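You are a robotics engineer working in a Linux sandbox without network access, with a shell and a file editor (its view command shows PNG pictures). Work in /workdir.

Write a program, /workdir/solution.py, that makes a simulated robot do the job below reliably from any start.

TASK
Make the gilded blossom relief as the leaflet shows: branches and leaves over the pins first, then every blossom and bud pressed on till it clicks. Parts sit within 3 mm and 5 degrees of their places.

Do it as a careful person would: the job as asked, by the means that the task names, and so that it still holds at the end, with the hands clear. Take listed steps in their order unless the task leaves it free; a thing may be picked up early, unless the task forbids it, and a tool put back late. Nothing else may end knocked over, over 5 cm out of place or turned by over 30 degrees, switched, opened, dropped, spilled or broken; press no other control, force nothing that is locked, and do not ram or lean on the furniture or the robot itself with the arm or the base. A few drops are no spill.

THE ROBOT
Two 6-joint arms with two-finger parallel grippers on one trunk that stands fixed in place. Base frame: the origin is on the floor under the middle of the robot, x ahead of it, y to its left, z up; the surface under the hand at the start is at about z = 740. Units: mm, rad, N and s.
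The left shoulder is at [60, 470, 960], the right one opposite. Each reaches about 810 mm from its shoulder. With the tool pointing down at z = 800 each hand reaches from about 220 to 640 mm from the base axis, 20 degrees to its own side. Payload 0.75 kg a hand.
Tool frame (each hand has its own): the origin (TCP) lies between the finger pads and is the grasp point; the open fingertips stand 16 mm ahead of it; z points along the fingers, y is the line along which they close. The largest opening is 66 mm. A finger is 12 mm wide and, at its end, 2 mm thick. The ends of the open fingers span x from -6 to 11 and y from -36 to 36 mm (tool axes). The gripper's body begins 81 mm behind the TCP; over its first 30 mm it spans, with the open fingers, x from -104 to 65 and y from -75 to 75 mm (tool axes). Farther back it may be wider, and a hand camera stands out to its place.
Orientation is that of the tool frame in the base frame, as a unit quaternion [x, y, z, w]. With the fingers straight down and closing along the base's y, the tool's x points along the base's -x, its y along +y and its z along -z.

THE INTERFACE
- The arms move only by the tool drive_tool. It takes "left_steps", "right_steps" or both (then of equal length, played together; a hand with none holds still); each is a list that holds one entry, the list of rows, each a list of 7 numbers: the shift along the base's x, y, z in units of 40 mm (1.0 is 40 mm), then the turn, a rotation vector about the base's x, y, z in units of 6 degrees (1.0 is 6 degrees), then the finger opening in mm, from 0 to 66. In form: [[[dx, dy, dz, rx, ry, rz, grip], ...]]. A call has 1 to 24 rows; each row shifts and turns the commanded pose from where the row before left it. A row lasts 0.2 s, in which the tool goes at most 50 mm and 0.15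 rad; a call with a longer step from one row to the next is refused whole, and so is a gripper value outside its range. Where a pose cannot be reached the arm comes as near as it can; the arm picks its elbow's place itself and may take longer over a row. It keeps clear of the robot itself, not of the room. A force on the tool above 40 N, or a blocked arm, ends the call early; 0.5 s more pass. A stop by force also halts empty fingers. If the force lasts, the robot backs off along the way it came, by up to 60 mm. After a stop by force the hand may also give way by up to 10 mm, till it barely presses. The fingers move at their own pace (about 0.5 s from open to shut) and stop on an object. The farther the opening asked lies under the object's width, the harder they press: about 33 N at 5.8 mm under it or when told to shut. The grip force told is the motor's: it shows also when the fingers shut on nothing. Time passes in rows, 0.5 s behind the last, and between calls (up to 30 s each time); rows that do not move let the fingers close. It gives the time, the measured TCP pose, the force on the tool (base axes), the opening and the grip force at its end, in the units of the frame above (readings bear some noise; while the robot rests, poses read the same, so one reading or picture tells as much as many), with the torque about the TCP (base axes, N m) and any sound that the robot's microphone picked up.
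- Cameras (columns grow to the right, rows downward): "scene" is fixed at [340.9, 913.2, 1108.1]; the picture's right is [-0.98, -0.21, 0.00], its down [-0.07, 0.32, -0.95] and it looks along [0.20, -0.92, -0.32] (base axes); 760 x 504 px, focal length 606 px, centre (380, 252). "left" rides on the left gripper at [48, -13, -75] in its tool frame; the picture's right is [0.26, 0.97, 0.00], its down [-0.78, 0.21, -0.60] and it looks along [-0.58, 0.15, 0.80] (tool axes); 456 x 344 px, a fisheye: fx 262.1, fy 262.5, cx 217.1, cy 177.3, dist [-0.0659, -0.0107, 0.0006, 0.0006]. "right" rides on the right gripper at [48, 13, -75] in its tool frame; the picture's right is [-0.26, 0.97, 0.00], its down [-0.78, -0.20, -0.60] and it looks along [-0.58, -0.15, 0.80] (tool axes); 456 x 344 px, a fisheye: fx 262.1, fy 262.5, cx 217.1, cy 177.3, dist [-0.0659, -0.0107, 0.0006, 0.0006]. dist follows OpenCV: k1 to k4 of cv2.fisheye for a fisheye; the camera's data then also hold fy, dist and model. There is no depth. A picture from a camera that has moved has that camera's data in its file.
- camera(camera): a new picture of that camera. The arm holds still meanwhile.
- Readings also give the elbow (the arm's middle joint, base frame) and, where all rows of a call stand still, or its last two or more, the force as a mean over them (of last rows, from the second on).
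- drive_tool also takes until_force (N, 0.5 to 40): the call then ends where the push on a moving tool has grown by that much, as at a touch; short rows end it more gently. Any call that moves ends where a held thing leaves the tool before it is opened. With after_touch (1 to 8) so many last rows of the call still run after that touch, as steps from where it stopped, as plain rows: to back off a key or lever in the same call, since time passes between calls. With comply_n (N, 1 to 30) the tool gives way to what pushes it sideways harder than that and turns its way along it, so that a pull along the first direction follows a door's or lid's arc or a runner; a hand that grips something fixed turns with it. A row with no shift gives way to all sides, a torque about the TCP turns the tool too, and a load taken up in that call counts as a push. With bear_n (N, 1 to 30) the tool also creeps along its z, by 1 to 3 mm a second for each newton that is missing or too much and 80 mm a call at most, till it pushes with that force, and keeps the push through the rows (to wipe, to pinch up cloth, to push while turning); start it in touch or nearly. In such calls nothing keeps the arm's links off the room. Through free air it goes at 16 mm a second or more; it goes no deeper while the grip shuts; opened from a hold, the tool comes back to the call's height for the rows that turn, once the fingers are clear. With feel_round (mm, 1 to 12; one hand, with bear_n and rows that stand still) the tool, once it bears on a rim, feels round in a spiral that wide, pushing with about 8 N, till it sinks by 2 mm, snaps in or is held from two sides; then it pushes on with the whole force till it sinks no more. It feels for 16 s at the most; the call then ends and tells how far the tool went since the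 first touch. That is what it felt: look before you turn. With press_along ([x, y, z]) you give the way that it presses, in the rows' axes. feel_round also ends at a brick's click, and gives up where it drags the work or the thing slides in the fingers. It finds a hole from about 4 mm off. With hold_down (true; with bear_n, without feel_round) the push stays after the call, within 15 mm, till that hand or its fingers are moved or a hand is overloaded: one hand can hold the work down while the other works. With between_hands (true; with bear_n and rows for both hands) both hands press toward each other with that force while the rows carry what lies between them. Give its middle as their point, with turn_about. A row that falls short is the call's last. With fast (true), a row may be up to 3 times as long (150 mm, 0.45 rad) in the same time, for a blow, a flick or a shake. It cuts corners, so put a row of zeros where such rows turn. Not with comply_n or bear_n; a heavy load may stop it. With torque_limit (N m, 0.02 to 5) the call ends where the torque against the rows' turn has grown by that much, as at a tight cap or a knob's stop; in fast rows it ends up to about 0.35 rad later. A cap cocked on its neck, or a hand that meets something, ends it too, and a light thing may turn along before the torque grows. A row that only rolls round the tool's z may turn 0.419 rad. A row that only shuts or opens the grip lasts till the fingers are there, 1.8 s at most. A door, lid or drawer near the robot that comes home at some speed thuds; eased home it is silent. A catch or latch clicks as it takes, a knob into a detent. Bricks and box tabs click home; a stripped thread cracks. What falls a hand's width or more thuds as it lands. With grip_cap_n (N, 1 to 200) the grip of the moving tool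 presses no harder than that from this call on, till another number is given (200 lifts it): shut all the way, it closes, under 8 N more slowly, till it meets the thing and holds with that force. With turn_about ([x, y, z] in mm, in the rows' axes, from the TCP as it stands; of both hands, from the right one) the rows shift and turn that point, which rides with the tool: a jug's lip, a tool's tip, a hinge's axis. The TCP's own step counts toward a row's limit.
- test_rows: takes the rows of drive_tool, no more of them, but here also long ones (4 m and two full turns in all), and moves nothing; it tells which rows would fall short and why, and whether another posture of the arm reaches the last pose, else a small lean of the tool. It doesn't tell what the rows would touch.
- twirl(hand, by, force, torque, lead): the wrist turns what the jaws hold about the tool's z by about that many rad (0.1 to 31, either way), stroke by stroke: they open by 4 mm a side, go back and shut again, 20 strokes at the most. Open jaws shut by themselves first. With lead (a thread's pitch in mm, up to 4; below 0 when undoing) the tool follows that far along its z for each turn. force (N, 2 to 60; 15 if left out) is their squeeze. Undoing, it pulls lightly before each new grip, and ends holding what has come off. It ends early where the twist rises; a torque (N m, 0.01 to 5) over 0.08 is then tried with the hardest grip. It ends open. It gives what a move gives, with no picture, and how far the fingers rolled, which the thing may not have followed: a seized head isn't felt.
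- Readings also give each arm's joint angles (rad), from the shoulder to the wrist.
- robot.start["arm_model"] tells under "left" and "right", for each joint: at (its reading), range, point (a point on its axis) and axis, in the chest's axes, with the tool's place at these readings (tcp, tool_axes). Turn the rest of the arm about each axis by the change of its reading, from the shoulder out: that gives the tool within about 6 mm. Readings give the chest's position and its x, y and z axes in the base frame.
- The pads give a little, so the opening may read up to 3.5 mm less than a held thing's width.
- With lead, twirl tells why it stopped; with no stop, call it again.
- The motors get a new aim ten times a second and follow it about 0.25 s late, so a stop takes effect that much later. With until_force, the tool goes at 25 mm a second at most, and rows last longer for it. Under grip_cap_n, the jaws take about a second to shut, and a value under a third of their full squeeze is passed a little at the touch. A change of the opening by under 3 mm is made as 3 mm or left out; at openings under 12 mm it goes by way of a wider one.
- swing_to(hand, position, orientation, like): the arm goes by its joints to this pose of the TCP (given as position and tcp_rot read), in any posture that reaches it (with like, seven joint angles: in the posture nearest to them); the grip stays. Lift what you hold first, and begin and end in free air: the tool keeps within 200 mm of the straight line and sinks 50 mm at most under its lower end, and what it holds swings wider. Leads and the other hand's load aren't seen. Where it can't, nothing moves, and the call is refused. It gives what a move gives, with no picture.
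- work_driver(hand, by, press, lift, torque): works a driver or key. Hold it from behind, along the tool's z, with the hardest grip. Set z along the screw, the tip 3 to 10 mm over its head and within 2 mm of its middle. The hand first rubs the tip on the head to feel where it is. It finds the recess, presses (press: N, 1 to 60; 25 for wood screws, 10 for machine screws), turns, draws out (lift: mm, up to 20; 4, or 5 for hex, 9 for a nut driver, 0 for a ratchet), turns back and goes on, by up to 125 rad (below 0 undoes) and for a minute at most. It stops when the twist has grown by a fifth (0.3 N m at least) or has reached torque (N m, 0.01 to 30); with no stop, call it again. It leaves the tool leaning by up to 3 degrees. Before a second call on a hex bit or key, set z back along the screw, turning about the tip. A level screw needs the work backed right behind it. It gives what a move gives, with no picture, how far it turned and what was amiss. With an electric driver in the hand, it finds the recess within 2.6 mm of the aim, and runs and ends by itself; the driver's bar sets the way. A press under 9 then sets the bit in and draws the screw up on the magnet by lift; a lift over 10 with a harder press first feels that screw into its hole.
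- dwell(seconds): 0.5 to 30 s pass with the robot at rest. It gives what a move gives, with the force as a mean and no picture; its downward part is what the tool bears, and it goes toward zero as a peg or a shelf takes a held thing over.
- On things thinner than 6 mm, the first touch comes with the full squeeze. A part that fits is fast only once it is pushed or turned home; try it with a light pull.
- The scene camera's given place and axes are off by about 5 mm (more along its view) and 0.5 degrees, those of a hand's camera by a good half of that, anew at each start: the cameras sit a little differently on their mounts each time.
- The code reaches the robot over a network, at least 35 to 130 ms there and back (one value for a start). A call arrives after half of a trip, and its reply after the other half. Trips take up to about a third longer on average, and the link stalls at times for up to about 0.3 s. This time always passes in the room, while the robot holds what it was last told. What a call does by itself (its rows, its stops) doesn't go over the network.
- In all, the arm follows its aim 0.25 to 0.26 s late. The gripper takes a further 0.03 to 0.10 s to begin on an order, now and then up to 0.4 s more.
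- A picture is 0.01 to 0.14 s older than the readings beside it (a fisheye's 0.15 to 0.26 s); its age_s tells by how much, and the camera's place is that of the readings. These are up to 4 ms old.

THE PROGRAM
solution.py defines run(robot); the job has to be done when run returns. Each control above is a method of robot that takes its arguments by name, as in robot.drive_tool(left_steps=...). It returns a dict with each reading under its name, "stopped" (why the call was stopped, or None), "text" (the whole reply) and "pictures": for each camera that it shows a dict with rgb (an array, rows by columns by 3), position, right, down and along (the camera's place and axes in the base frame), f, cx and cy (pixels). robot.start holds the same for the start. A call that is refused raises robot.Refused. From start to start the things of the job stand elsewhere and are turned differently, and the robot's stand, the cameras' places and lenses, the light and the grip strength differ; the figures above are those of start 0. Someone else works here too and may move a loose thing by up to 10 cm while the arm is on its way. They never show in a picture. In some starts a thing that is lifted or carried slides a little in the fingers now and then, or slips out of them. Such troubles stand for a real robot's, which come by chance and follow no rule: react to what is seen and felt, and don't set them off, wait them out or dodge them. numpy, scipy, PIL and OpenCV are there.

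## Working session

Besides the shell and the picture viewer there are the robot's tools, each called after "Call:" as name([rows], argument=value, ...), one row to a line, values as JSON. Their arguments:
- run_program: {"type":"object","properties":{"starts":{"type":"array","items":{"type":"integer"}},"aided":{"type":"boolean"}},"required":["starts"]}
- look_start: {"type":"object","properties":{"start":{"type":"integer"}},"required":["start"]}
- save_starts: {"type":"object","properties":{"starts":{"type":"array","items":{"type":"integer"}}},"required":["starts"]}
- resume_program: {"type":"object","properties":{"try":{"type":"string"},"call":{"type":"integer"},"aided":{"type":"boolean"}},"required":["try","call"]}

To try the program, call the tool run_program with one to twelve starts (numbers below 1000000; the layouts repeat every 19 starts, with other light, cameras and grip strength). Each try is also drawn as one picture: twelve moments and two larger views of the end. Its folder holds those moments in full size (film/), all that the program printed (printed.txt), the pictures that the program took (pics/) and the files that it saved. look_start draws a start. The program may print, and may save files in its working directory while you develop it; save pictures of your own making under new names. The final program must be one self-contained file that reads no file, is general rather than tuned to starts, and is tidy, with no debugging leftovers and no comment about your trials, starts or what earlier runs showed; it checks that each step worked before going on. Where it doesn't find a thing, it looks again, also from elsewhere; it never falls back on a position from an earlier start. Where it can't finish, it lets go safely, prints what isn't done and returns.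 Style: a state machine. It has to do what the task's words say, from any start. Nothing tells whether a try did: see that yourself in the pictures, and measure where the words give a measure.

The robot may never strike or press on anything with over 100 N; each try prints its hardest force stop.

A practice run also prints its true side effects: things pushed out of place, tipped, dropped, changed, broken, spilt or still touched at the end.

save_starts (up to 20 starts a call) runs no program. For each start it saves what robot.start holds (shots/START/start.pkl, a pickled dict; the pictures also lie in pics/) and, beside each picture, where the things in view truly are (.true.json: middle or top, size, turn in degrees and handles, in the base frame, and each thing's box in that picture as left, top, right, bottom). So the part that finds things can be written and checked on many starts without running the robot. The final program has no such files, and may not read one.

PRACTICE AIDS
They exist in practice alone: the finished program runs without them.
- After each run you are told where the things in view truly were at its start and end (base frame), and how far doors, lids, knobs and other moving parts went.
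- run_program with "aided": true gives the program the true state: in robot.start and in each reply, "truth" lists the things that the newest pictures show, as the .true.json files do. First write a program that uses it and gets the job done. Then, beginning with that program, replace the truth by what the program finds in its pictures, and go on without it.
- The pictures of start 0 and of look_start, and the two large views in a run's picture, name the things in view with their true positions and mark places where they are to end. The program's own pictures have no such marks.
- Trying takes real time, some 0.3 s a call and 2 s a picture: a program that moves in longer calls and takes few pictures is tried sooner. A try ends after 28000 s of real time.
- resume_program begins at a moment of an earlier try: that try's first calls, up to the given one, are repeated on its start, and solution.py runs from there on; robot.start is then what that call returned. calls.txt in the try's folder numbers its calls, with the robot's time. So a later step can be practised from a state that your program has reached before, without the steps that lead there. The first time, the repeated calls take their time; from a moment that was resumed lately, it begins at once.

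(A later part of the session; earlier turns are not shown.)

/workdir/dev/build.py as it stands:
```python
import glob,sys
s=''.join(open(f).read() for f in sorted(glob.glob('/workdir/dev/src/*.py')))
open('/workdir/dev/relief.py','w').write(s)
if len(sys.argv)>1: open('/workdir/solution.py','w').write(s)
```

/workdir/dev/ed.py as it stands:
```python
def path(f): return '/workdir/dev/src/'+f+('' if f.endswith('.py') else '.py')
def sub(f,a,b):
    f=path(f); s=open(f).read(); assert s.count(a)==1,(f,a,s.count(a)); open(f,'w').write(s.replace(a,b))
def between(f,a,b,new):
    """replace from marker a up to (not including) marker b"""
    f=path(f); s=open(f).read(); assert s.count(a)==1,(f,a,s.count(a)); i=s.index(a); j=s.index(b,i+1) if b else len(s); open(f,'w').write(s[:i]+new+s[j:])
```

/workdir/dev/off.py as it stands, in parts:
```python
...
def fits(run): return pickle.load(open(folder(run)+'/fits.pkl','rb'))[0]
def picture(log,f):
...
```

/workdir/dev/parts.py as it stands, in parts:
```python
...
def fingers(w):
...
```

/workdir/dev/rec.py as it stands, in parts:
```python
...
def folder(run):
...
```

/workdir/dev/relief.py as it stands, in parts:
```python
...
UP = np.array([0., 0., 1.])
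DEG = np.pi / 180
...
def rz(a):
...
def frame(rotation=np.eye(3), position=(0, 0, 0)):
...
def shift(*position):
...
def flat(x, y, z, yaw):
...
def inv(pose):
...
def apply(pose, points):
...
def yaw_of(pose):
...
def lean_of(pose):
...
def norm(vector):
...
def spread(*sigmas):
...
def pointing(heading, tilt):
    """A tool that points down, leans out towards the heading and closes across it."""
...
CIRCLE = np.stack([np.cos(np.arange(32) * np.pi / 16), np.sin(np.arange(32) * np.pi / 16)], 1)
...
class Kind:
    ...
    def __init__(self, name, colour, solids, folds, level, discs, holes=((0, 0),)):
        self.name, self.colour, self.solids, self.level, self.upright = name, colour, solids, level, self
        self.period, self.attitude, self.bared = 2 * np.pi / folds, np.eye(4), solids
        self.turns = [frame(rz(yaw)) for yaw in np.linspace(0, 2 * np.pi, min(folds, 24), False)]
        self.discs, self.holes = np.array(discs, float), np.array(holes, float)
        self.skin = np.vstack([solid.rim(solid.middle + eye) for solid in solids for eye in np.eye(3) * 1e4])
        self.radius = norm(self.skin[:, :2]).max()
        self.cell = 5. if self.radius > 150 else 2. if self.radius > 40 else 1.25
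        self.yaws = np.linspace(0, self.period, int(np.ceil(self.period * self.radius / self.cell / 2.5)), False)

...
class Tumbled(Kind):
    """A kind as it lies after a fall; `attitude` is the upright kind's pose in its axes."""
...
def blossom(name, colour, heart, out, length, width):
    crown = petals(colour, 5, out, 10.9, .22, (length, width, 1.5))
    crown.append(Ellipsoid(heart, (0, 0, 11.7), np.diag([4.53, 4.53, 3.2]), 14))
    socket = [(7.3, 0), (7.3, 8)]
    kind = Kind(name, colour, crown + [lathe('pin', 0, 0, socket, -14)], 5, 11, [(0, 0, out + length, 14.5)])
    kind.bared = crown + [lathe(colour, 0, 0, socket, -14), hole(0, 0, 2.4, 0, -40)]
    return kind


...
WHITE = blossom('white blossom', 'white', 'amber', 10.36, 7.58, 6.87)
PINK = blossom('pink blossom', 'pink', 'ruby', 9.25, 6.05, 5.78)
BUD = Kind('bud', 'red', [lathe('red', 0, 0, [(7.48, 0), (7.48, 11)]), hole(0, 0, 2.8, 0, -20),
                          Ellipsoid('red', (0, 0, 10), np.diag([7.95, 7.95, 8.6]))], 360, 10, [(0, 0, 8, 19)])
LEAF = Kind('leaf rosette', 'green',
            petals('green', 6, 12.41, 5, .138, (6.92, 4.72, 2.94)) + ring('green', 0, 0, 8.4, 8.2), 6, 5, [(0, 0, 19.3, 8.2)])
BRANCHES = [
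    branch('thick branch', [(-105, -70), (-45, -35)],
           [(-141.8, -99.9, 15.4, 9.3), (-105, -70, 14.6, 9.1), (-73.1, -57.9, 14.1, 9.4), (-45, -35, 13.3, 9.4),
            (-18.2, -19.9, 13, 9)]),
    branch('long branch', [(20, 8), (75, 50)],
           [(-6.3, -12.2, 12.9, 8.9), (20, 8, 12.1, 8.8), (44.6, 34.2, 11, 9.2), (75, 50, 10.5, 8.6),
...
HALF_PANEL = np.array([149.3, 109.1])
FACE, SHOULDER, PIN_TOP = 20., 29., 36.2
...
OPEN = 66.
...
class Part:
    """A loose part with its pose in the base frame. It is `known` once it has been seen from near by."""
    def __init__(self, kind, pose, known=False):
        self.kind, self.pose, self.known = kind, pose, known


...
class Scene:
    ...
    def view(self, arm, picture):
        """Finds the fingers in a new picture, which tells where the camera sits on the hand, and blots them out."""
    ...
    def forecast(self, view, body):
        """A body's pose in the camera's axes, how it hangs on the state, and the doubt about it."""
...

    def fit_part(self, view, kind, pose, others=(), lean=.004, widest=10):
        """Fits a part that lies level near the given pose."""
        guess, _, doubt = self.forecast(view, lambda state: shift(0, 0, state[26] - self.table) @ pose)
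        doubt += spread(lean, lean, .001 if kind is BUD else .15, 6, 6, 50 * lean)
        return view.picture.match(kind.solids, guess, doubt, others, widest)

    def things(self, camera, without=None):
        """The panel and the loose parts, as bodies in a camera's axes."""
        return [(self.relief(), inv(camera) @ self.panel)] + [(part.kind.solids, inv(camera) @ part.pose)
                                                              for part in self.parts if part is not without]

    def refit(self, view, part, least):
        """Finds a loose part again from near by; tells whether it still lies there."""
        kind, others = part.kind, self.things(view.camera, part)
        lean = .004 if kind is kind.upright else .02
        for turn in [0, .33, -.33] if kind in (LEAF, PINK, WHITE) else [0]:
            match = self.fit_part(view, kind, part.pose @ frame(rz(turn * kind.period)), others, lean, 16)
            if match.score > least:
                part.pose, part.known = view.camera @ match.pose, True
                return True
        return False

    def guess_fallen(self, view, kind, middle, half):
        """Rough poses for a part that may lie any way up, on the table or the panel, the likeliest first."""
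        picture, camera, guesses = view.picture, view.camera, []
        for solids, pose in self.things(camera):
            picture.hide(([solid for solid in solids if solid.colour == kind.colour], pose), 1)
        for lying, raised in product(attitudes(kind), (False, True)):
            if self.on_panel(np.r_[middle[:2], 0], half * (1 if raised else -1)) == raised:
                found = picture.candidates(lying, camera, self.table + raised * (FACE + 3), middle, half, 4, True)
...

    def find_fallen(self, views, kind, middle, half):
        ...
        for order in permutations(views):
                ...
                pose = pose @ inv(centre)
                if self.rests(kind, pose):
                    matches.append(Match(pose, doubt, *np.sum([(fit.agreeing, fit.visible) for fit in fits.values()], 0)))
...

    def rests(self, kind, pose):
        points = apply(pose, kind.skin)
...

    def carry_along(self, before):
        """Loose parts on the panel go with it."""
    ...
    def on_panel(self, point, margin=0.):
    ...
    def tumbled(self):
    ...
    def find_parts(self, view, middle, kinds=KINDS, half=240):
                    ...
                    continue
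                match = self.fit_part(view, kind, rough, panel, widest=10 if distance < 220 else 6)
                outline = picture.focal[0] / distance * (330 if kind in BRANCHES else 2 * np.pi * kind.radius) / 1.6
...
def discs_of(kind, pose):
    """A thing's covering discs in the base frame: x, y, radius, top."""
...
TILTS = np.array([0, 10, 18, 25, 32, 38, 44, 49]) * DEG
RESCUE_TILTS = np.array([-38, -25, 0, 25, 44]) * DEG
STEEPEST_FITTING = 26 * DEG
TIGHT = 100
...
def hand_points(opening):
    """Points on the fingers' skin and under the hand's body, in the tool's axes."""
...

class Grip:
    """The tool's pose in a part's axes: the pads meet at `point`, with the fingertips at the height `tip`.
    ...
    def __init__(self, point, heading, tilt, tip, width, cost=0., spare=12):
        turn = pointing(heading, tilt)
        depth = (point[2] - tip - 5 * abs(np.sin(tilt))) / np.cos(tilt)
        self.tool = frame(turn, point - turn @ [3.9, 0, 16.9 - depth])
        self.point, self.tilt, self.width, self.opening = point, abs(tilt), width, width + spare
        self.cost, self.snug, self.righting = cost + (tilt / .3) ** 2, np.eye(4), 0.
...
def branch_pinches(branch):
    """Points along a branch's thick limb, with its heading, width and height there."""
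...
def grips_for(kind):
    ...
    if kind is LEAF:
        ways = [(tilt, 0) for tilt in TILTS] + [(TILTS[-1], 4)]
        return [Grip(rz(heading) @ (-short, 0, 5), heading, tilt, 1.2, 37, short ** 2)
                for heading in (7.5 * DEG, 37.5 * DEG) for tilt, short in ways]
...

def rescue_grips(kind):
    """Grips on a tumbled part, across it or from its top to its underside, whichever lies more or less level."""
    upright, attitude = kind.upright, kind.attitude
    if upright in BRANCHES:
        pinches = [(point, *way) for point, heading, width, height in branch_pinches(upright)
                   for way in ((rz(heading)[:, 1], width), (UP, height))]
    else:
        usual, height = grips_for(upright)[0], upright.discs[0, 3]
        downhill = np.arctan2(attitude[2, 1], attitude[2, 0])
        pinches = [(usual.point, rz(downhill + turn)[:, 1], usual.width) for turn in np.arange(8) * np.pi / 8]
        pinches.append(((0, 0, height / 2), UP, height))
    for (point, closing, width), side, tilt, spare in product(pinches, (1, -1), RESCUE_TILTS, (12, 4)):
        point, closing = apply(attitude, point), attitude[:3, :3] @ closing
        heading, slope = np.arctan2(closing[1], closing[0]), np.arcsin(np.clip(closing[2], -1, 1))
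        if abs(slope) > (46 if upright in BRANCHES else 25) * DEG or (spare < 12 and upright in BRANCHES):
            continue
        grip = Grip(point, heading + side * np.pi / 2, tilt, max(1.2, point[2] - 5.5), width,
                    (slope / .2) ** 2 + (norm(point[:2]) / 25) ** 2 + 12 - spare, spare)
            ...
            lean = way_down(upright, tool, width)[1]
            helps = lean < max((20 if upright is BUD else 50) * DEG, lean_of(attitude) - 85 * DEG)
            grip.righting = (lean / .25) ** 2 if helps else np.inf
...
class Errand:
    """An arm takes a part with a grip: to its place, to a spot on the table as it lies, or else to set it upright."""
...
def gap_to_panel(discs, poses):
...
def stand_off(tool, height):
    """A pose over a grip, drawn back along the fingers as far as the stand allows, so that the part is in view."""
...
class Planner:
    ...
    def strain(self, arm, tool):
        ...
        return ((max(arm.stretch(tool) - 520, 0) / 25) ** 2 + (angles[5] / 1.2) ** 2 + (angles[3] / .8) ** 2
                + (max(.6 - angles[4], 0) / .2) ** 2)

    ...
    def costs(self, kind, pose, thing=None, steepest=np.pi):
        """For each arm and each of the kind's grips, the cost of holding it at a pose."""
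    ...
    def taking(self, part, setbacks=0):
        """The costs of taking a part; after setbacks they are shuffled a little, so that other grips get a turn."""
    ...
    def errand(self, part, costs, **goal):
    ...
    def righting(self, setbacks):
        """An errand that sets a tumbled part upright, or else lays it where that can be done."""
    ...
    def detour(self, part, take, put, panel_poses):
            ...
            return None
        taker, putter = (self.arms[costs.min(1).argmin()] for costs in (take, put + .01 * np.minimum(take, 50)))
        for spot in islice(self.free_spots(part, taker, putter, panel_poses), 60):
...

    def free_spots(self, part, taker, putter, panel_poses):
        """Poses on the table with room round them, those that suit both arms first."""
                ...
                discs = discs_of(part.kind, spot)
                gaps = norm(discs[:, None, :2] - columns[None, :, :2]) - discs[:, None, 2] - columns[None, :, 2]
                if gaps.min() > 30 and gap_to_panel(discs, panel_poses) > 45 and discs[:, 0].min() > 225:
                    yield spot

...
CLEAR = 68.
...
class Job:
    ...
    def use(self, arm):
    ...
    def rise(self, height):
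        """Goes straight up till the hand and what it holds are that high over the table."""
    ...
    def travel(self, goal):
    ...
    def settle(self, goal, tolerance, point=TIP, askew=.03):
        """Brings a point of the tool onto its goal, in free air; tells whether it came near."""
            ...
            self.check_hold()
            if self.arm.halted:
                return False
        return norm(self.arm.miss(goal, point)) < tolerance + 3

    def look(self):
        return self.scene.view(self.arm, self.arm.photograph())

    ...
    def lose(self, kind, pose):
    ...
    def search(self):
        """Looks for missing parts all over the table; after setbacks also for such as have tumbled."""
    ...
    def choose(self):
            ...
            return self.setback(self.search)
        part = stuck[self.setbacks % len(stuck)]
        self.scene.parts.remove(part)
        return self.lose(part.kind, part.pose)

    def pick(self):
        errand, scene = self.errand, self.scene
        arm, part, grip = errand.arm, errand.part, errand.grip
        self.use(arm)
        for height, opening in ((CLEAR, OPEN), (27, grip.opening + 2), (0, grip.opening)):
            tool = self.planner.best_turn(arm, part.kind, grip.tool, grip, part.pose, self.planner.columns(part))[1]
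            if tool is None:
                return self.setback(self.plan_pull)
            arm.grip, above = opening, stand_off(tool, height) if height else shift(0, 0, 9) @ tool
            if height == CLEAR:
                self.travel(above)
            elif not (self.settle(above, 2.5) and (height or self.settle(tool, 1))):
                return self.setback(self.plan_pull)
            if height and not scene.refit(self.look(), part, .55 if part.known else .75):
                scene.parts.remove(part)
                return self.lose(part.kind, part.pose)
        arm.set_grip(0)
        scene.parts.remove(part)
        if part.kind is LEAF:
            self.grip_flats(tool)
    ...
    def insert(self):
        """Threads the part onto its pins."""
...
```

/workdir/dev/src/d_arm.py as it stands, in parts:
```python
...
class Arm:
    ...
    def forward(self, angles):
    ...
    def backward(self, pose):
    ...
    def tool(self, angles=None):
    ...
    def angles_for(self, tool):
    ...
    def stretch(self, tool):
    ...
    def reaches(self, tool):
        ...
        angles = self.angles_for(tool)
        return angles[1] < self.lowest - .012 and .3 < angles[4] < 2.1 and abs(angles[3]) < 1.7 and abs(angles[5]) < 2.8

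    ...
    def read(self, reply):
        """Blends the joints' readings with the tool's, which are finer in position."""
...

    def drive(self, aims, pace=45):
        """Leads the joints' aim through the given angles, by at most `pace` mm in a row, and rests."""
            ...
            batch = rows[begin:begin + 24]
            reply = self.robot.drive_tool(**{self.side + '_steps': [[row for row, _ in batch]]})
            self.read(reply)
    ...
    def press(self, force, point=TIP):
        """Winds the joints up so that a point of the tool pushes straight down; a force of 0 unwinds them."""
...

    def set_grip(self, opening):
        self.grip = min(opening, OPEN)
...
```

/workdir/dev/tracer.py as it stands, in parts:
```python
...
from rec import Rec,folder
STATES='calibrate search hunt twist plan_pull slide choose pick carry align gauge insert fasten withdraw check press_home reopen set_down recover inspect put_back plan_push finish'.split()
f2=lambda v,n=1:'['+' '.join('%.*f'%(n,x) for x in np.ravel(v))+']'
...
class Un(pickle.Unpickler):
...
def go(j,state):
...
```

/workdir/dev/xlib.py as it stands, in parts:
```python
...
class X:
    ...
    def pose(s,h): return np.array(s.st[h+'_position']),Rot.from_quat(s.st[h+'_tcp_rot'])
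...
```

```bash
cd /workdir/dev; cat > f1.py <<'E'
import pickle,glob,numpy as np,tracer
F=[]
for d in glob.glob('/workdir/runs/026_*'):
    try: fits,n=pickle.load(open(d+'/fits.pkl','rb'))
    except Exception as e: print(d,e); continue
    F+=[(x['force'][2],x['state']) for x in n if x['free']]
for st in set(s for _,s in F):
    f=np.array([a for a,s in F if s==st]); print(st,len(f),np.percentile(f,[0,1,50,90,99,100]).round(1))
E
python3 f1.py
cat > f2.py <<'E'
import tracer
from tracer import *
import sys
def load(run,call):
    j,name,k=Un(open(folder(run)+'/ck/%d.pkl'%call,'rb')).load()
    for a in j.arms: a.errors=j.scene.state[j.scene.share[a]]
    return j,name
if __name__=='__main__':
    j,name=load('026_start7',1797); print(name)
    for part in j.scene.tumbled():
        take=j.planner.taking(part); put=np.array([g.righting for g in grips_for(part.kind)])
        print(part.kind.name,part.pose[:3,3].round(),lean_of(part.kind.attitude)/DEG,len(put),take.min(),put.min())
        for g,t,p in zip(grips_for(part.kind),take.T,put):
            if p<np.inf or t.min()<10: print('  tilt %.0f head %.0f w %.0f sp %.0f'%(g.tilt/DEG,np.arctan2(-g.tool[1,0],-g.tool[0,0])/DEG,g.width,g.opening-g.width),t.round(1),round(p,1))
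E
python3 f2.py
```

```text
set_down 20 [-0.7 -0.6  1.8  2.7  2.9  2.9]
align 152 [-4.7 -3.9  1.   2.2  3.1  3.5]
insert 661 [-4.5 -3.4  0.7  2.1  2.9  3.6]
pick 969 [-5.5 -3.9  2.1  8.4 30.  36.9]
gauge 50 [-2.7 -2.6  1.4  2.8  3.3  3.4]
slide 58 [-5.  -4.6  0.8  2.3  2.9  3. ]
plan_push
tumbled pink blossom [474.  -7. 760.] 46.52634568905326 60 inf 0.0
  tilt 38 head 57 w 29 sp 12 [inf inf] 0.0
  tilt 38 head 57 w 29 sp 4 [inf inf] 0.0
  tilt 25 head 57 w 29 sp 12 [inf inf] 0.0
  tilt 25 head 57 w 29 sp 4 [inf inf] 0.0
  tilt 0 head 57 w 29 sp 12 [inf inf] 0.0
  tilt 0 head 57 w 29 sp 4 [inf inf] 0.0
  tilt 25 head 57 w 29 sp 12 [inf inf] 1.1
  tilt 25 head 57 w 29 sp 4 [inf inf] 1.1
  tilt 44 head 57 w 29 sp 12 [inf inf] 5.3
  tilt 44 head 57 w 29 sp 4 [inf inf] 5.3
  tilt 38 head -123 w 29 sp 12 [inf inf] 7.4
  tilt 38 head -123 w 29 sp 4 [inf inf] 7.4
  tilt 25 head -123 w 29 sp 12 [inf inf] 3.6
  tilt 25 head -123 w 29 sp 4 [inf inf] 3.6
  tilt 0 head -123 w 29 sp 12 [inf inf] 0.0
  tilt 0 head -123 w 29 sp 4 [inf inf] 0.0
  tilt 25 head -123 w 29 sp 12 [inf inf] 0.0
  tilt 25 head -123 w 29 sp 4 [inf inf] 0.0
  tilt 44 head -123 w 29 sp 12 [inf inf] 0.0
  tilt 44 head -123 w 29 sp 4 [inf inf] 0.0
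  tilt 38 head 73 w 29 sp 12 [inf inf] 0.0
  tilt 38 head 73 w 29 sp 4 [inf inf] 0.0
  tilt 25 head 73 w 29 sp 12 [inf inf] 0.0
  tilt 25 head 73 w 29 sp 4 [inf inf] 0.0
  tilt 0 head 73 w 29 sp 12 [inf inf] 0.0
  tilt 0 head 73 w 29 sp 4 [inf inf] 0.0
  tilt 25 head 73 w 29 sp 12 [inf inf] 0.7
  tilt 25 head 73 w 29 sp 4 [inf inf] 0.7
  tilt 44 head 73 w 29 sp 12 [inf inf] 4.4
  tilt 44 head 73 w 29 sp 4 [inf inf] 4.4
  tilt 38 head -107 w 29 sp 12 [inf inf] 7.4
  tilt 38 head -107 w 29 sp 4 [inf inf] 7.4
  tilt 25 head -107 w 29 sp 12 [inf inf] 2.8
  tilt 25 head -107 w 29 sp 4 [inf inf] 2.8
  tilt 0 head -107 w 29 sp 12 [inf inf] 0.0
  tilt 0 head -107 w 29 sp 4 [inf inf] 0.0
  tilt 25 head -107 w 29 sp 12 [inf inf] 0.0
  tilt 25 head -107 w 29 sp 4 [inf inf] 0.0
  tilt 44 head -107 w 29 sp 12 [inf inf] 0.0
  tilt 44 head -107 w 29 sp 4 [inf inf] 0.0
  tilt 38 head -139 w 29 sp 12 [inf inf] 7.4
  tilt 38 head -139 w 29 sp 4 [inf inf] 7.4
  tilt 25 head -139 w 29 sp 12 [inf inf] 2.8
  tilt 25 head -139 w 29 sp 4 [inf inf] 2.8
  tilt 0 head -139 w 29 sp 12 [inf inf] 0.0
  tilt 0 head -139 w 29 sp 4 [inf inf] 0.0
  tilt 25 head -139 w 29 sp 12 [inf inf] 0.0
  tilt 25 head -139 w 29 sp 4 [inf inf] 0.0
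  tilt 44 head -139 w 29 sp 12 [inf inf] 0.0
  tilt 44 head -139 w 29 sp 4 [inf inf] 0.0
  tilt 38 head 41 w 29 sp 12 [inf inf] 0.0
  tilt 38 head 41 w 29 sp 4 [inf inf] 0.0
  tilt 25 head 41 w 29 sp 12 [inf inf] 0.0
  tilt 25 head 41 w 29 sp 4 [inf inf] 0.0
  tilt 0 head 41 w 29 sp 12 [inf inf] 0.0
  tilt 0 head 41 w 29 sp 4 [inf inf] 0.0
  tilt 25 head 41 w 29 sp 12 [inf inf] 0.7
  tilt 25 head 41 w 29 sp 4 [inf inf] 0.7
  tilt 44 head 41 w 29 sp 12 [inf inf] 4.4
  tilt 44 head 41 w 29 sp 4 [inf inf] 4.4
tumbled bud [ 429. -334.  739.] 74.26421649829818 80 0.13137540758701255 0.0
  tilt 38 head -135 w 16 sp 12 [inf inf] 0.0
  tilt 38 head -135 w 16 sp 4 [inf inf] 0.0
  tilt 25 head -135 w 16 sp 12 [inf inf] 0.0
  tilt 25 head -135 w 16 sp 4 [inf inf] 0.0
  tilt 0 head -135 w 16 sp 12 [inf 5.1] 1.6
  tilt 0 head -135 w 16 sp 4 [ inf 13.1] 1.6
  tilt 38 head 45 w 16 sp 12 [inf  5.] inf
  tilt 25 head 45 w 16 sp 12 [inf 2.2] inf
  tilt 0 head 45 w 16 sp 12 [inf 0.1] inf
  tilt 0 head 45 w 16 sp 4 [inf 8.1] inf
  tilt 25 head 45 w 16 sp 12 [inf inf] 0.2
  tilt 25 head 45 w 16 sp 4 [inf inf] 0.2
  tilt 44 head 45 w 16 sp 12 [inf inf] 0.0
  tilt 44 head 45 w 16 sp 4 [inf inf] 0.0
  tilt 38 head -129 w 16 sp 12 [inf inf] 0.0
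  tilt 38 head -129 w 16 sp 4 [inf inf] 0.0
  tilt 25 head -129 w 16 sp 12 [ inf 11.4] 0.0
  tilt 25 head -129 w 16 sp 4 [ inf 19.4] 0.0
  tilt 0 head -129 w 16 sp 12 [inf 8.3] 1.6
  tilt 0 head -129 w 16 sp 4 [ inf 16.3] 1.6
  tilt 38 head 51 w 16 sp 12 [inf 8.6] inf
  tilt 25 head 51 w 16 sp 12 [inf 5.8] inf
  tilt 0 head 51 w 16 sp 12 [inf 3.8] inf
  tilt 25 head 51 w 16 sp 12 [ inf 11.8] 0.2
  tilt 25 head 51 w 16 sp 4 [ inf 19.8] 0.2
  tilt 44 head 51 w 16 sp 12 [inf inf] 0.0
  tilt 44 head 51 w 16 sp 4 [inf inf] 0.0
  tilt 38 head 38 w 16 sp 12 [inf 8.6] inf
  tilt 25 head 38 w 16 sp 12 [inf 5.7] inf
  tilt 0 head 38 w 16 sp 12 [inf 3.6] inf
  tilt 25 head 38 w 16 sp 12 [inf inf] 0.2
  tilt 25 head 38 w 16 sp 4 [inf inf] 0.2
  tilt 44 head 38 w 16 sp 12 [inf inf] 0.0
  tilt 44 head 38 w 16 sp 4 [inf inf] 0.0
  tilt 38 head -142 w 16 sp 12 [inf inf] 0.0
  tilt 38 head -142 w 16 sp 4 [inf inf] 0.0
  tilt 25 head -142 w 16 sp 12 [inf inf] 0.0
  tilt 25 head -142 w 16 sp 4 [inf inf] 0.0
  tilt 0 head -142 w 16 sp 12 [inf inf] 1.6
  tilt 0 head -142 w 16 sp 4 [inf inf] 1.6
  tilt 38 head -45 w 19 sp 12 [inf 7.5] inf
  tilt 25 head -45 w 19 sp 12 [inf 4.6] inf
  tilt 0 head -45 w 19 sp 12 [inf 2.8] inf
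  tilt 25 head -45 w 19 sp 12 [inf 7.6] inf
  tilt 38 head 135 w 19 sp 12 [inf 8.9] inf
  tilt 25 head 135 w 19 sp 12 [inf 5.7] inf
  tilt 0 head 135 w 19 sp 12 [inf 4.6] inf
  tilt 25 head 135 w 19 sp 12 [inf 8.4] inf
```

```bash
cd /workdir/dev; grep -nE "^PLAN_PULL" ../runs/026_start7/trace.txt | tail -12 | tr '\n' ' '; cat > f3.py <<'E'
from f2 import *
j,name=load('026_start7',int(sys.argv[1])); print(name)
P=j.planner
part=[p for p in j.scene.tumbled() if p.kind.upright is BUD][0]
take=P.taking(part); put=np.array([[g.righting for g in grips_for(part.kind)]]*2)
print(lean_of(part.kind.attitude)/DEG,take.min(),put.min(),(take+put).min())
for n,spot in enumerate(islice(P.free_spots(part,j.arms[1],j.arms[1],[j.scene.panel]),16)):
    there=P.costs(part.kind,spot,part); print(spot[:3,3].round(),round(yaw_of(spot)/DEG),(take+there).min().round(1),(put+there).min().round(1))
print(P.righting(3))
E
python3 f3.py $(grep -E "^PLAN_PULL" ../runs/026_start7/trace.txt | tail -12 | head -1 | sed -E 's/.*#([0-9]+).*/\1/')
```

```text
653:PLAN_PULL #1597 t2498 sb2 661:PLAN_PULL #1610 t2530 sb3 667:PLAN_PULL #1624 t2565 sb4 673:PLAN_PULL #1637 t2600 sb5 679:PLAN_PULL #1650 t2638 sb6 686:PLAN_PULL #1663 t2671 sb7 693:PLAN_PULL #1677 t2708 sb8 696:PLAN_PULL #1680 t2714 sb9 704:PLAN_PULL #1693 t2744 sb10 710:PLAN_PULL #1709 t2793 sb11 716:PLAN_PULL #1722 t2831 sb12 725:PLAN_PULL #1736 t2869 sb13 plan_pull
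80.96974916954171 0.15111250374886864 0.0 inf
[ 485. -325.  740.] -1 0.3 4.4
[ 485. -325.  740.] 44 1.2 1.6
[ 485. -325.  740.] -47 0.2 4.8
[ 485. -325.  740.] 90 1.6 0.6
[ 485. -325.  740.] -93 1.0 1.7
[ 485. -325.  740.] 136 2.6 0.5
[ 485. -325.  740.] -139 2.7 0.6
[ 485. -325.  740.] 179 4.3 0.3
[ 460. -300.  740.] 3 0.3 5.0
[ 460. -300.  740.] 49 1.2 1.6
[ 460. -300.  740.] -43 0.2 inf
[ 460. -300.  740.] 94 1.6 0.5
[ 460. -300.  740.] -89 1.0 1.7
[ 460. -300.  740.] 140 2.6 0.1
[ 460. -300.  740.] -135 2.7 0.6
[ 460. -300.  740.] -177 4.3 0.1
None
```

```bash
cd /workdir/dev; cp -r src src_026; cat > e1.py <<'E'
from ed import *
# shapes
sub('b_shapes',"""        self.radius = norm(self.skin[:, :2]).max()
        self.cell""","""        self.skin[:, 2] = np.minimum(self.skin[:, 2], self.discs[:, 3].max())
        self.radius = norm(self.skin[:, :2]).max()
        self.cell""")
sub('b_shapes',"[(0, 0, out + length, 14.5)]","[(0, 0, out + length, 14)]")
# arm
sub('d_arm','def drive(self, aims, pace=45):','def drive(self, aims, pace=45, **manner):')
sub('d_arm',"[[row for row, _ in batch]]})","[[row for row, _ in batch]]}, **manner)")
sub('d_arm',"""    def set_grip(self""","""    def wipe(self, move):
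        \"\"\"Bears down lightly on what lies just under the fingertips, and draws them along.\"\"\"
        self.drive([self.aim] * 7 + [self.backward(shift(move) @ self.forward(self.aim))], 4, bear_n=4, press_along=[0, 0, -1])

    def set_grip(self""")
# scene
sub('e_scene',"""        self.kind, self.pose, self.known = kind, pose, known
""","""        self.kind, self.pose, self.known, self.floor = kind, pose, known, pose[2, 3]
""")
between('e_scene','    def refit(self','    def guess_fallen','''    def refit(self, view, part, least):
        """Finds a loose part again from near by; tells whether it still lies there."""
        kind, others, pose = part.kind, self.things(view.camera, part), part.pose
        if kind is not kind.upright:
            pose = flat(*pose[:2, 3], part.floor, yaw_of(pose))
        turns = (0, .33, -.33) if kind in (LEAF, PINK, WHITE) else (0,)
        for shaded, turn in product({False, bool(self.on_panel(pose[:3, 3]))}, turns):
            match = self.fit_part(view, kind, pose @ frame(rz(turn * kind.period)), others, 16, shaded)
            if match.score > least:
                part.pose, part.known = view.camera @ match.pose, True
                return True
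        return False

''')
between('e_scene','    def fit_part(self','    def things','''    def fit_part(self, view, kind, pose, others, widest, shaded=False):
        """Fits a part that lies level near the given pose."""
        guess, _, doubt = self.forecast(view, lambda state: shift(0, 0, state[26] - self.table) @ pose)
        doubt += spread([.004 if kind is kind.upright else .03] * 2, .001 if kind is BUD else .15, 6, 6, .2)
        return view.picture.match(kind.solids, guess, doubt, others, widest, shaded)

''')
sub('e_scene',"panel, widest=10 if distance < 220 else 6)","panel, 10 if distance < 220 else 6)")
between('e_scene','    def rests(self','    def carry_along','''    def gap_under(self, kind, pose):
        points = apply(pose, kind.skin)
        return (points[:, 2] - self.table - FACE * self.on_panel(points, -3)).min()

    def may_lie(self, kind, pose):
        """Whether a part rests on something at a pose, and isn't a known one seen twice."""
        twins = [part.pose @ part.kind.attitude for part in self.parts if part.kind.upright is kind]
        twins += [self.panel @ place.filled for place in self.places if place.kind is kind and place.filled is not None]
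        gaps = [norm(apply(twin - pose, kind.level * UP)) for twin in twins]
        return -8 < self.gap_under(kind, pose) < 20 and min(gaps, default=np.inf) > 12

    def add_fallen(self, kind, pose):
        gap = self.gap_under(kind, pose)
        pose = shift(0, 0, -gap * (gap < 2.5)) @ pose
        if lean_of(pose) < 6 * DEG and pose[2, 3] < self.table + 5:
            self.parts.append(Part(kind, flat(*pose[:2, 3], self.table, yaw_of(pose)), True))
        else:
            tumbled = Tumbled(kind, pose[:3, :3])
            self.parts.append(Part(tumbled, pose @ inv(tumbled.attitude), True))

''')
sub('e_scene',"if self.rests(kind, pose):","if self.may_lie(kind, pose):")
# plan
between('f_plan',"        turn = pointing(heading, tilt)\n        depth","        self.point, self.tilt",'''        turn, rise = pointing(heading, tilt), point[2] - tip
        inset = min(5, rise / (2 * abs(np.sin(tilt)) + 1e-9))
        depth = (rise - inset * abs(np.sin(tilt))) / np.cos(tilt)
        self.tool = frame(turn, point - turn @ [3.9 + np.sign(tilt) * (5 - inset), 0, 16.9 - depth])
''')
sub('f_plan',"[(TILTS[-1], 4)]","[(TILTS[-1], 3.5), (TILTS[-1], 7)]")
sub('f_plan',"1.2, 37, short ** 2)","1.2, 37, short ** 2 / 2)")
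between('f_plan',"def rescue_grips(kind)","        heading, slope =",'''def rescue_grips(kind):
    """Grips on a tumbled part, across it or from its top to its underside, whichever lies more or less level."""
    upright, attitude = kind.upright, kind.attitude
    if upright in BRANCHES:
        pinches = [(point, *way, 5.5) for point, heading, width, height in branch_pinches(upright)
                   for way in ((rz(heading)[:, 1], width), (UP, height))]
    else:
        usual, height = grips_for(upright)[0], upright.discs[0, 3]
        by_socket = upright in (PINK, WHITE) and lean_of(attitude) > 150 * DEG
        point, width, below = (4 * UP, 14.6, 3.5) if by_socket else (usual.point, usual.width, 5.5)
        downhill = np.arctan2(attitude[2, 1], attitude[2, 0])
        pinches = [(point, rz(downhill + turn)[:, 1], width, below) for turn in np.arange(8) * np.pi / 8]
        pinches.append((height / 2 * UP, UP, height, 5.5))
    for (point, closing, width, below), side, tilt, spare in product(pinches, (1, -1), RESCUE_TILTS, (12, 4)):
        point, closing = apply(attitude, point), attitude[:3, :3] @ closing
''')
sub('f_plan',"max(1.2, point[2] - 5.5)","max(1.2, point[2] - below)")
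sub('f_plan',"(20 if upright is BUD else 50)","(27 if upright is BUD else 50)")
sub('f_plan',"put + .01 * np.minimum(take, 50)))","put + .01 * np.minimum(take.min(1), 50)[:, None]))")
sub('f_plan',"""    def free_spots(self""",'''    def dragging(self, part):
        """An errand that draws a part, by the shut fingertips on its top, to where it can be gripped."""
        columns, ways = self.columns(part), []
        for arm, (x, y, radius, top) in product(self.arms, discs_of(part.kind, part.pose)[::3]):
            bearing = arm.bearing((x, y))
            for share, swing, tilt in product((0, .35, .72), (0, .6, -.6), DRAG_TILTS):
                point = [x, y, top] - share * radius * rz(bearing)[:, 0]
                grip = Grip(point, bearing + swing, tilt, top, 0, 40 * share, 4)
                ways.append((grip.cost + self.cost(arm, grip.tool, grip, columns), arm, grip))
        cost, arm, grip = min(ways, key=first)
        grip.tool, ends = inv(part.pose) @ grip.tool, []
        for way, length in product(CIRCLE[::2], (12, 22, 40)):
            poses = [shift(*way * step, 0) @ part.pose for step in np.linspace(0, length, 6)]
            jam = np.diff([self.jam(part.kind, pose, columns) for pose in poses]).clip(0).sum()
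            if jam < 5 and arm.reaches(poses[-1] @ grip.tool):
                grasp = self.costs(part.kind, poses[-1], part) + [other.cost for other in grips_for(part.kind)]
                ends.append((min(grasp.min(), 2 * TIGHT) + 5 * jam + self.chance.uniform(0, 3), poses[-1]))
        return Errand(arm, part, grip, spot=min(ends, key=first)[1]) if ends and cost < np.inf else None

    def jam(self, kind, pose, columns):
        """How far a part at a pose overlaps other things and the panel's edge."""
        discs = discs_of(kind, pose)
        edge = abs((abs(apply(inv(self.scene.panel), discs[:, :3])[:, :2]) - HALF_PANEL).max(1))
        return max((discs[:, 2] - edge).max(), 0) + max(-gaps_between(discs, columns).min(), 0)

    def free_spots(self''')
between('f_plan',"                gaps = norm(discs[:, None, :2]","                    yield spot",'''                if (gaps_between(discs, columns).min() > 30 and gap_to_panel(discs, panel_poses) > 45
                        and discs[:, 0].min() > 225):
''')
sub('f_plan',"""class Grip:""",'''def gaps_between(these, those):
    return norm(these[:, None, :2] - those[None, :, :2]) - these[:, None, 2] - those[None, :, 2]


class Grip:''')
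sub('f_plan',"STEEPEST_FITTING =","DRAG_TILTS = np.array([0, 25, 38, 48, 55]) * DEG\nSTEEPEST_FITTING =")
# job
sub('g_job',"""            if self.arm.halted:
                return False
        return norm""","""            if self.arm.halted:
                return False
            if self.arm.force[2] > 12:
                self.arm.press(0)
                break
        return norm""")
between('g_job',"        part = stuck[self.setbacks","    def pick(self)",'''        part = stuck[self.setbacks % len(stuck)]
        self.errand = self.planner.dragging(part)
        if self.errand:
            return self.drag
        self.scene.parts.remove(part)
        return self.lose(part.kind, part.pose)

    def drag(self):
        """Draws a part out of a corner, or nearer to the arm."""
        arm, part, grip = self.errand.arm, self.errand.part, self.errand.grip
        move = (self.errand.spot - part.pose)[:3, 3]
        self.use(arm)
        arm.grip = OPEN
        self.travel(stand_off(part.pose @ grip.tool, CLEAR))
        if self.scene.refit(self.look(), part, .5):
            tool, arm.grip = part.pose @ grip.tool, 0
            if self.settle(shift(0, 0, 14) @ tool, 2.5) and self.settle(shift(0, 0, 3) @ tool, 1.5):
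                arm.wipe(move)
            self.rise(CLEAR)
        self.scene.parts.remove(part)
        return self.lose(part.kind, self.errand.spot)

''')
E
python3 e1.py; sed -i "s/calibrate search hunt twist/calibrate search hunt drag twist/" tracer.py; python3 build.py; python3 lint.py
cat > f4.py <<'E'
from f2 import *
import time,re
for run in '026_start1 026_start3 026_start7'.split():
    calls=[int(m) for m in re.findall(r'^CHOOSE #(\d+)',open(folder(run)+'/trace.txt').read(),re.M)]
    j,name=load(run,calls[-4]); print(run,calls[-12:],name)
    for part in j.scene.parts:
        if not hasattr(part,'floor'): part.floor=part.pose[2,3]
        if j.planner.taking(part).min()<np.inf: continue
        t=time.time(); e=j.planner.dragging(part)
        print(part.kind.name,part.pose[:3,3].round(),'%.1fs'%(time.time()-t),e and (e.arm.side,round(e.grip.tilt/DEG),(e.grip.point-part.pose[:3,3]).round(),(e.spot-part.pose)[:3,3].round(),j.planner.costs(part.kind,e.spot,part).min()))
E
python3 f4.py
```

```text
undefined set()
unused ['_', '__str__']
attrs? ['as_matrix', 'as_rotvec', 'default_rng', 'drive_tool', 'from_matrix', 'from_quat', 'uniform']
long lines 16 lines 2032
026_start1 [660, 674, 688, 702, 716, 729, 743, 756, 770, 783, 797, 811] plan_pull
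leaf rosette [769. 198. 739.] 0.1s None
026_start3 [1451, 1464, 1477, 1490, 1503, 1516, 1530, 1543, 1555, 1570, 1583, 1595] plan_pull
tumbled bud [458. -91. 758.] 2.1s ('right', 25, array([ 0.,  0., 17.]), array([  8., -20.,   0.]), np.float64(1.315919070195663))
026_start7 [1582, 1597, 1610, 1624, 1637, 1650, 1663, 1680, 1693, 1709, 1722, 1736] plan_pull
tumbled pink blossom [331. -89. 760.] 2.0s ('right', 0, array([-2., -2., 25.]), array([22.,  0.,  0.]), np.float64(0.08021026099959286))
```

```bash
cd /workdir/dev; cat > f5.py <<'E'
from f2 import *
j,name=load('026_start1',770); arm=j.arms[0]
print(arm.lengths,arm.shoulder,arm.lowest,(arm.errors[:6]/DEG).round(2),arm.fingers.round(2))
for roll in (0,90,180):
  for tilt in (49,55,58,62,66,70):
    best=None
    for D in np.arange(700,800,1.):
        p=np.r_[arm.shoulder[:2]+D*np.array([.934,-.358]),748]
        turn=pointing(arm.bearing(p),tilt*DEG)@rz(roll*DEG)
        tips=np.vstack([FINGER_TIP,FINGER_TIP*[1,-1,1]])@turn.T
        tool=frame(turn,p-tips[abs(tips[:,2]-tips[:,2].min())<.01].mean(0))
        a=arm.angles_for(tool)
        if a[1]<arm.lowest and arm.stretch(tool)<603: best=(D,round(arm.stretch(tool)),a.round(2),round(apply(tool,hand_points(0)[-len(HAND_BODY):])[:,2].min()-740))
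    print(roll,tilt,best)
E
python3 f5.py; python3 - <<'E'
import pickle
s=pickle.load(open('/workdir/shots/0/start.pkl','rb'))
m=s['arm_model']['left']
for k in m: print(k,m[k])
E
```

```text
[305.88 300.04 199.73] [ 60.1 470.  960.1] -0.1547969676667459 [-0.77 -0.1   0.39  0.45 -1.12  1.12] [[ 0.26  0.97 -0.   -0.09]
 [-0.77  0.2  -0.6  -6.62]
 [-0.58  0.16  0.8  94.1 ]
 [ 0.    0.    0.    1.  ]]
0 49 (np.float64(737.0), 583, array([-0.35, -0.16,  0.54, -0.  ,  0.36, -0.02]), 21)
0 55 (np.float64(744.0), 577, array([-0.35, -0.16,  0.6 , -0.  ,  0.19, -0.03]), 10)
0 58 (np.float64(746.0), 574, array([-0.35, -0.16,  0.63,  0.01,  0.1 , -0.04]), 5)
0 62 (np.float64(748.0), 570, array([-0.35, -0.15,  0.67,  3.09,  0.05, -3.12]), -2)
0 66 (np.float64(747.0), 565, array([-0.35, -0.16,  0.73,  3.12,  0.17, -3.15]), -9)
0 70 (np.float64(743.0), 558, array([-0.35, -0.16,  0.79,  3.13,  0.3 , -3.16]), -16)
90 49 (np.float64(740.0), 582, array([-0.36, -0.16,  0.56,  0.02,  0.33,  1.52]), 17)
90 55 (np.float64(746.0), 576, array([-0.36, -0.16,  0.62,  0.06,  0.16,  1.48]), 4)
90 58 (np.float64(747.0), 573, array([-0.36, -0.16,  0.66,  0.17,  0.07,  1.37]), -2)
90 62 (np.float64(747.0), 567, array([-0.36, -0.16,  0.71,  2.98,  0.09, -1.44]), -11)
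90 66 (np.float64(745.0), 562, array([-0.36, -0.16,  0.76,  3.08,  0.21, -1.54]), -19)
90 70 (np.float64(740.0), 554, array([-0.36, -0.16,  0.82,  3.1 ,  0.34, -1.56]), -27)
180 49 (np.float64(740.0), 582, array([-0.35, -0.16,  0.56, -0.01,  0.33, -3.16]), -5)
180 55 (np.float64(746.0), 576, array([-0.35, -0.16,  0.62, -0.02,  0.16, -3.15]), -20)
180 58 (np.float64(747.0), 572, array([-0.35, -0.16,  0.66, -0.04,  0.07, -3.13]), -27)
180 62 (np.float64(747.0), 567, array([-0.35, -0.16,  0.71, -3.13,  0.09, -0.04]), -37)
180 66 (np.float64(745.0), 561, array([-0.35, -0.16,  0.76, -3.14,  0.21, -0.03]), -46)
180 70 (np.float64(740.0), 554, array([-0.35, -0.16,  0.82, -3.14,  0.34, -0.02]), -55)
at [1.08699, 0.51365, 0.0, 0.78871, 0.00105, 1.85738, 1.08123]
range [[-3.05433, 3.05433], [-1.81514, 1.22173], [0.0, 0.0], [0.03491, 3.10669], [-3.05433, 3.05433], [-1.8326, 2.19911], [-3.05433, 3.05433]]
point [[60.0, 470.0, -48.1], [60.0, 470.0, 0.0], [60.0, 470.0, 0.0], [152.7, 293.6, 232.0], [242.4, 122.9, 285.1], [287.2, 37.5, 311.6], [286.2, 39.2, 206.9]]
axis [[0.0, 0.0, -1.0], [0.8853, 0.4651, 0.0], [0.0, 0.0, 0.0], [0.8853, 0.4651, 0.0], [-0.4484, 0.8535, -0.2653], [0.8854, 0.4649, -0.001], [0.0093, -0.0155, 0.9998]]
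slides [False, False, False, False, False, False, False]
tcp [285.4, 40.6, 111.9]
tool_axes [[-1.0, 0.0052, 0.0086], [0.0053, 0.9999, 0.0155], [-0.0085, 0.0155, -0.9998]]
```

```bash
cd /workdir/dev; cat > f6.py <<'E'
import json,glob,numpy as np,collections
rng=np.random.default_rng(0); D=collections.defaultdict(list); P=[]
for s in range(19):
    seen={}
    for f in glob.glob('/workdir/shots/%d/*.true.json'%s)+glob.glob('/workdir/shots/%d/pics/*.true.json'%s):
        d=json.load(open(f)); d=d if isinstance(d,list) else d.get('things',d)
        for t in d:
            c=t.get('centre') or t.get('top')
            seen[(t['name'],round(c[0]),round(c[1]))]=c
    for (n,_,_),c in seen.items():
        P.append((n,c[0],c[1])); D[n].append(min(np.hypot(c[0]-60,c[1]-470),np.hypot(c[0]-60,c[1]+470)))
for n,v in D.items(): print(n,len(v),np.percentile(v,[0,50,90,100]).round())
for n in D:
    if 'leaf ro' in n or 'blossom' in n or 'bud' in n:
        p=np.array([(x,y) for m,x,y in P if m==n]); a=rng.uniform(0,6.28,(4000,len(p))); r=rng.uniform(50,100,a.shape)
        x,y=p[:,0]+r*np.cos(a),p[:,1]+r*np.sin(a); d=np.minimum(np.hypot(x-60,y-470),np.hypot(x-60,y+470))
        print(n,[(t,round(100*(d>t).mean(),1)) for t in (742,758,772,783)])
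E
python3 f6.py; grep -l "refit False" ../runs/02[0-4]*/trace.txt | wc -l;  ls -d ../runs/02[0-4]* | wc -l; grep -h -B3 -A6 "refit False" ../runs/02[2-4]*/trace.txt ../runs/026_start1/trace.txt | grep -E "^PICK|refit False|ADDED" | cut -c1-120 | head -40
```

```text
gilded panel 19 [605. 634. 670. 679.]
thick branch 19 [313. 376. 417. 455.]
long branch 19 [545. 582. 599. 613.]
forked branch 19 [295. 385. 522. 540.]
bent branch 19 [384. 486. 528. 538.]
leaf rosette 57 [503. 677. 706. 722.]
white blossom 95 [274. 496. 658. 701.]
pink blossom 57 [340. 465. 595. 711.]
leaf rosette [(742, np.float64(15.1)), (758, np.float64(8.5)), (772, np.float64(4.3)), (783, np.float64(2.1))]
white blossom [(742, np.float64(1.9)), (758, np.float64(0.8)), (772, np.float64(0.3)), (783, np.float64(0.1))]
pink blossom [(742, np.float64(1.0)), (758, np.float64(0.6)), (772, np.float64(0.3)), (783, np.float64(0.2))]
13
24
PICK #343 t426 sb1 left thick branch [470 242 739] tilt 0 -> thick branch at (-75, -52)
  v63 refit False 0.46 150 [0.0 0.0 0.0 0.0 0.0 0.0]
PICK #405 t518 sb3 left thick branch [477 246 740] tilt 0 -> thick branch at (-75, -52)
  v83 refit False 0.43 142 [0.0 0.0 0.0 0.0 0.0 0.0]
PICK #434 t566 sb5 left thick branch [470 243 740] tilt 18 -> thick branch at (-75, -52)
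  v92 refit False 0.56 156 [0.0 0.0 0.0 0.0 0.0 0.0]
PICK #461 t608 sb7 left thick branch [469 243 740] tilt 10 -> thick branch at (-75, -52)
  v101 refit False 0.56 166 [0.0 0.0 0.0 0.0 0.0 0.0]
PICK #523 t700 sb9 left thick branch [474 240 740] tilt 18 -> thick branch at (-75, -52)
  v121 refit False 0.56 154 [0.0 0.0 0.0 0.0 0.0 0.0]
PICK #552 t750 sb11 left thick branch [469 243 740] tilt 0 -> thick branch at (-75, -52)
  v130 refit False 0.50 160 [0.0 0.0 0.0 0.0 0.0 0.0]
PICK #325 t389 sb0 left leaf rosette [639 396 740] tilt 10 -> leaf rosette at (-40, -87)
  v66 refit False 0.10 19 [0.0 0.0 0.0 0.0 0.0 0.0]
PICK #331 t398 sb1 left leaf rosette [639 385 739] tilt 10 -> leaf rosette at (-40, -87)
PICK #149 t196 sb0 left long branch [622 230 739] tilt 25 -> long branch at (48, 29)
  v31 refit False 0.18 66 [0.0 0.0 0.0 0.0 0.0 0.0]
PICK #155 t207 sb1 left long branch [612 209 738] tilt 25 -> long branch at (48, 29)
PICK #195 t249 sb0 left forked branch [364 388 740] tilt 0 -> forked branch at (-82, 25)
  v39 refit False 0.36 155 [0.0 0.0 0.0 0.0 0.0 0.0]
PICK #201 t257 sb1 left forked branch [361 376 739] tilt 0 -> forked branch at (-82, 25)
PICK #237 t292 sb0 left bent branch [530 230 740] tilt 18 -> bent branch at (58, -52)
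  v47 refit False 0.11 38 [0.0 0.0 0.0 0.0 0.0 0.0]
PICK #243 t302 sb1 left bent branch [520 213 738] tilt 18 -> bent branch at (58, -52)
PICK #406 t468 sb0 left leaf rosette [642 242 739] tilt 25 -> leaf rosette at (-20, 60)
  v72 refit False 0.20 37 [0.0 0.0 0.0 0.0 0.0 0.0]
PICK #412 t476 sb1 left leaf rosette [639 233 740] tilt 25 -> leaf rosette at (-20, 60)
  v66 refit False 0.27 42 [0.0 0.0 0.0 0.0 0.0 0.0]
PICK #397 t443 sb0 left leaf rosette [277 196 738] tilt 0 -> leaf rosette at (-40, -87)
PICK #377 t454 sb0 left leaf rosette [714 240 740] tilt 38 -> [285 200]
  v71 refit False 0.18 24 [0.0 0.0 0.0 0.0 0.0 0.0]
PICK #383 t462 sb1 left leaf rosette [715 247 741] tilt 38 -> [285 200]
PICK #340 t397 sb0 left leaf rosette [709 250 739] tilt 38 -> [485 300]
  v68 refit False 0.18 30 [0.0 0.0 0.0 0.0 0.0 0.0]
PICK #346 t406 sb1 left leaf rosette [706 240 739] tilt 38 -> [485 300]
  v190 refit False 0.41 34 [0.0 0.0 0.0 0.0 0.0 0.0]
PICK #1249 t1343 sb3 right bud [606 -238 740] tilt 25 -> bud at (-20, 60)
PICK #1367 t1456 sb4 right bud [462 -250 740] tilt 18 -> bud at (85, 0)
  v210 refit False 0.59 47 [0.0 0.0 0.0 0.0 0.0 0.0]
PICK #1373 t1462 sb5 right bud [461 -250 740] tilt 10 -> bud at (85, 0)
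```

```bash
cd /workdir/dev; cat > e1.py <<'E'
from ed import *
sub('d_arm',"return angles[1] < self.lowest - .012 and .3 < angles[4] < 2.1 and","return angles[1] < self.lowest and .12 < angles[4] < 2.1 and")
sub('f_plan',"""                + (max(.6 - angles[4], 0) / .2) ** 2)""","""                + (max(.6 - angles[4], 0) / .2) ** 2 + TIGHT * (angles[4] < .3 or angles[1] > arm.lowest - .012))""")
sub('f_plan',"(0, .35, .72)","(0, .35, .6, .8)")
sub('f_plan',"[0, 25, 38, 48, 55]","[0, 25, 38, 48, 56]")
E
python3 e1.py; python3 build.py; python3 f4.py
cat > ../solution.py <<'E'
import sys,os,re
sys.path.insert(0,'/workdir/dev')
import tracer
from tracer import *
CASES={1:('026_start1',660),3:('026_start3',1451),7:('026_start7',1582),4:('026_start4',0),6:('026_start6',0)}
def run(robot):
    run,call=CASES[int(re.search(r'start(\d+)',os.getcwd()).group(1))]
    def setup(j):
        for p in j.scene.parts: p.floor=p.pose[2,3]
        j.setbacks=1; go(j,'plan_pull')
    tracer.run(robot,setup,resume=(run,call))
E
grep -E "^PLAN_PULL" ../runs/026_start4/trace.txt | tail -14 | tr '\n' ' '; echo; grep -E "^PLAN_PULL" ../runs/026_start6/trace.txt | tail -14 | tr '\n' ' '; for c in 1:660 3:1451 7:1582; do grep -E "^[A-Z_]+ #${c#*:} " ../runs/026_start${c%:*}/trace.txt; done
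```

```text
026_start1 [660, 674, 688, 702, 716, 729, 743, 756, 770, 783, 797, 811] plan_pull
leaf rosette [769. 198. 739.] 0.1s ('left', 56, array([-14.,   6.,   8.]), array([ -5., -11.,   0.]), np.float64(inf))
026_start3 [1451, 1464, 1477, 1490, 1503, 1516, 1530, 1543, 1555, 1570, 1583, 1595] plan_pull
tumbled bud [458. -91. 758.] 2.0s ('right', 25, array([ 0.,  0., 17.]), array([  8., -20.,   0.]), np.float64(1.315919070195663))
026_start7 [1582, 1597, 1610, 1624, 1637, 1650, 1663, 1680, 1693, 1709, 1722, 1736] plan_pull
tumbled pink blossom [331. -89. 760.] 2.1s ('right', 0, array([-2., -2., 25.]), array([22.,  0.,  0.]), np.float64(0.08021026099959286))
PLAN_PULL #934 t1494 sb1 PLAN_PULL #1030 t1621 sb1 PLAN_PULL #1042 t1641 sb2 PLAN_PULL #1054 t1653 sb3 PLAN_PULL #1066 t1666 sb4 PLAN_PULL #1077 t1678 sb5 PLAN_PULL #1087 t1689 sb6 PLAN_PULL #1098 t1700 sb7 PLAN_PULL #1110 t1713 sb8 PLAN_PULL #1122 t1726 sb9 PLAN_PULL #1133 t1737 sb10 PLAN_PULL #1144 t1749 sb11 PLAN_PULL #1155 t1763 sb12 PLAN_PULL #1168 t1778 sb13 
PLAN_PULL #1333 t1842 sb2 PLAN_PULL #1396 t1924 sb1 PLAN_PULL #1409 t1956 sb2 PLAN_PULL #1423 t1990 sb3 PLAN_PULL #1436 t2025 sb4 PLAN_PULL #1450 t2062 sb5 PLAN_PULL #1464 t2101 sb6 PLAN_PULL #1477 t2135 sb7 PLAN_PULL #1490 t2172 sb8 PLAN_PULL #1494 t2184 sb9 PLAN_PULL #1512 t2231 sb10 PLAN_PULL #1526 t2266 sb11 PLAN_PULL #1540 t2304 sb12 PLAN_PULL #1544 t2318 sb13 PLAN_PULL #660 t978 sb2
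CHOOSE #660 t978 sb2
PLAN_PULL #1451 t2104 sb2
CHOOSE #1451 t2104 sb2
PLAN_PULL #1582 t2455 sb1
CHOOSE #1582 t2455 sb1
```

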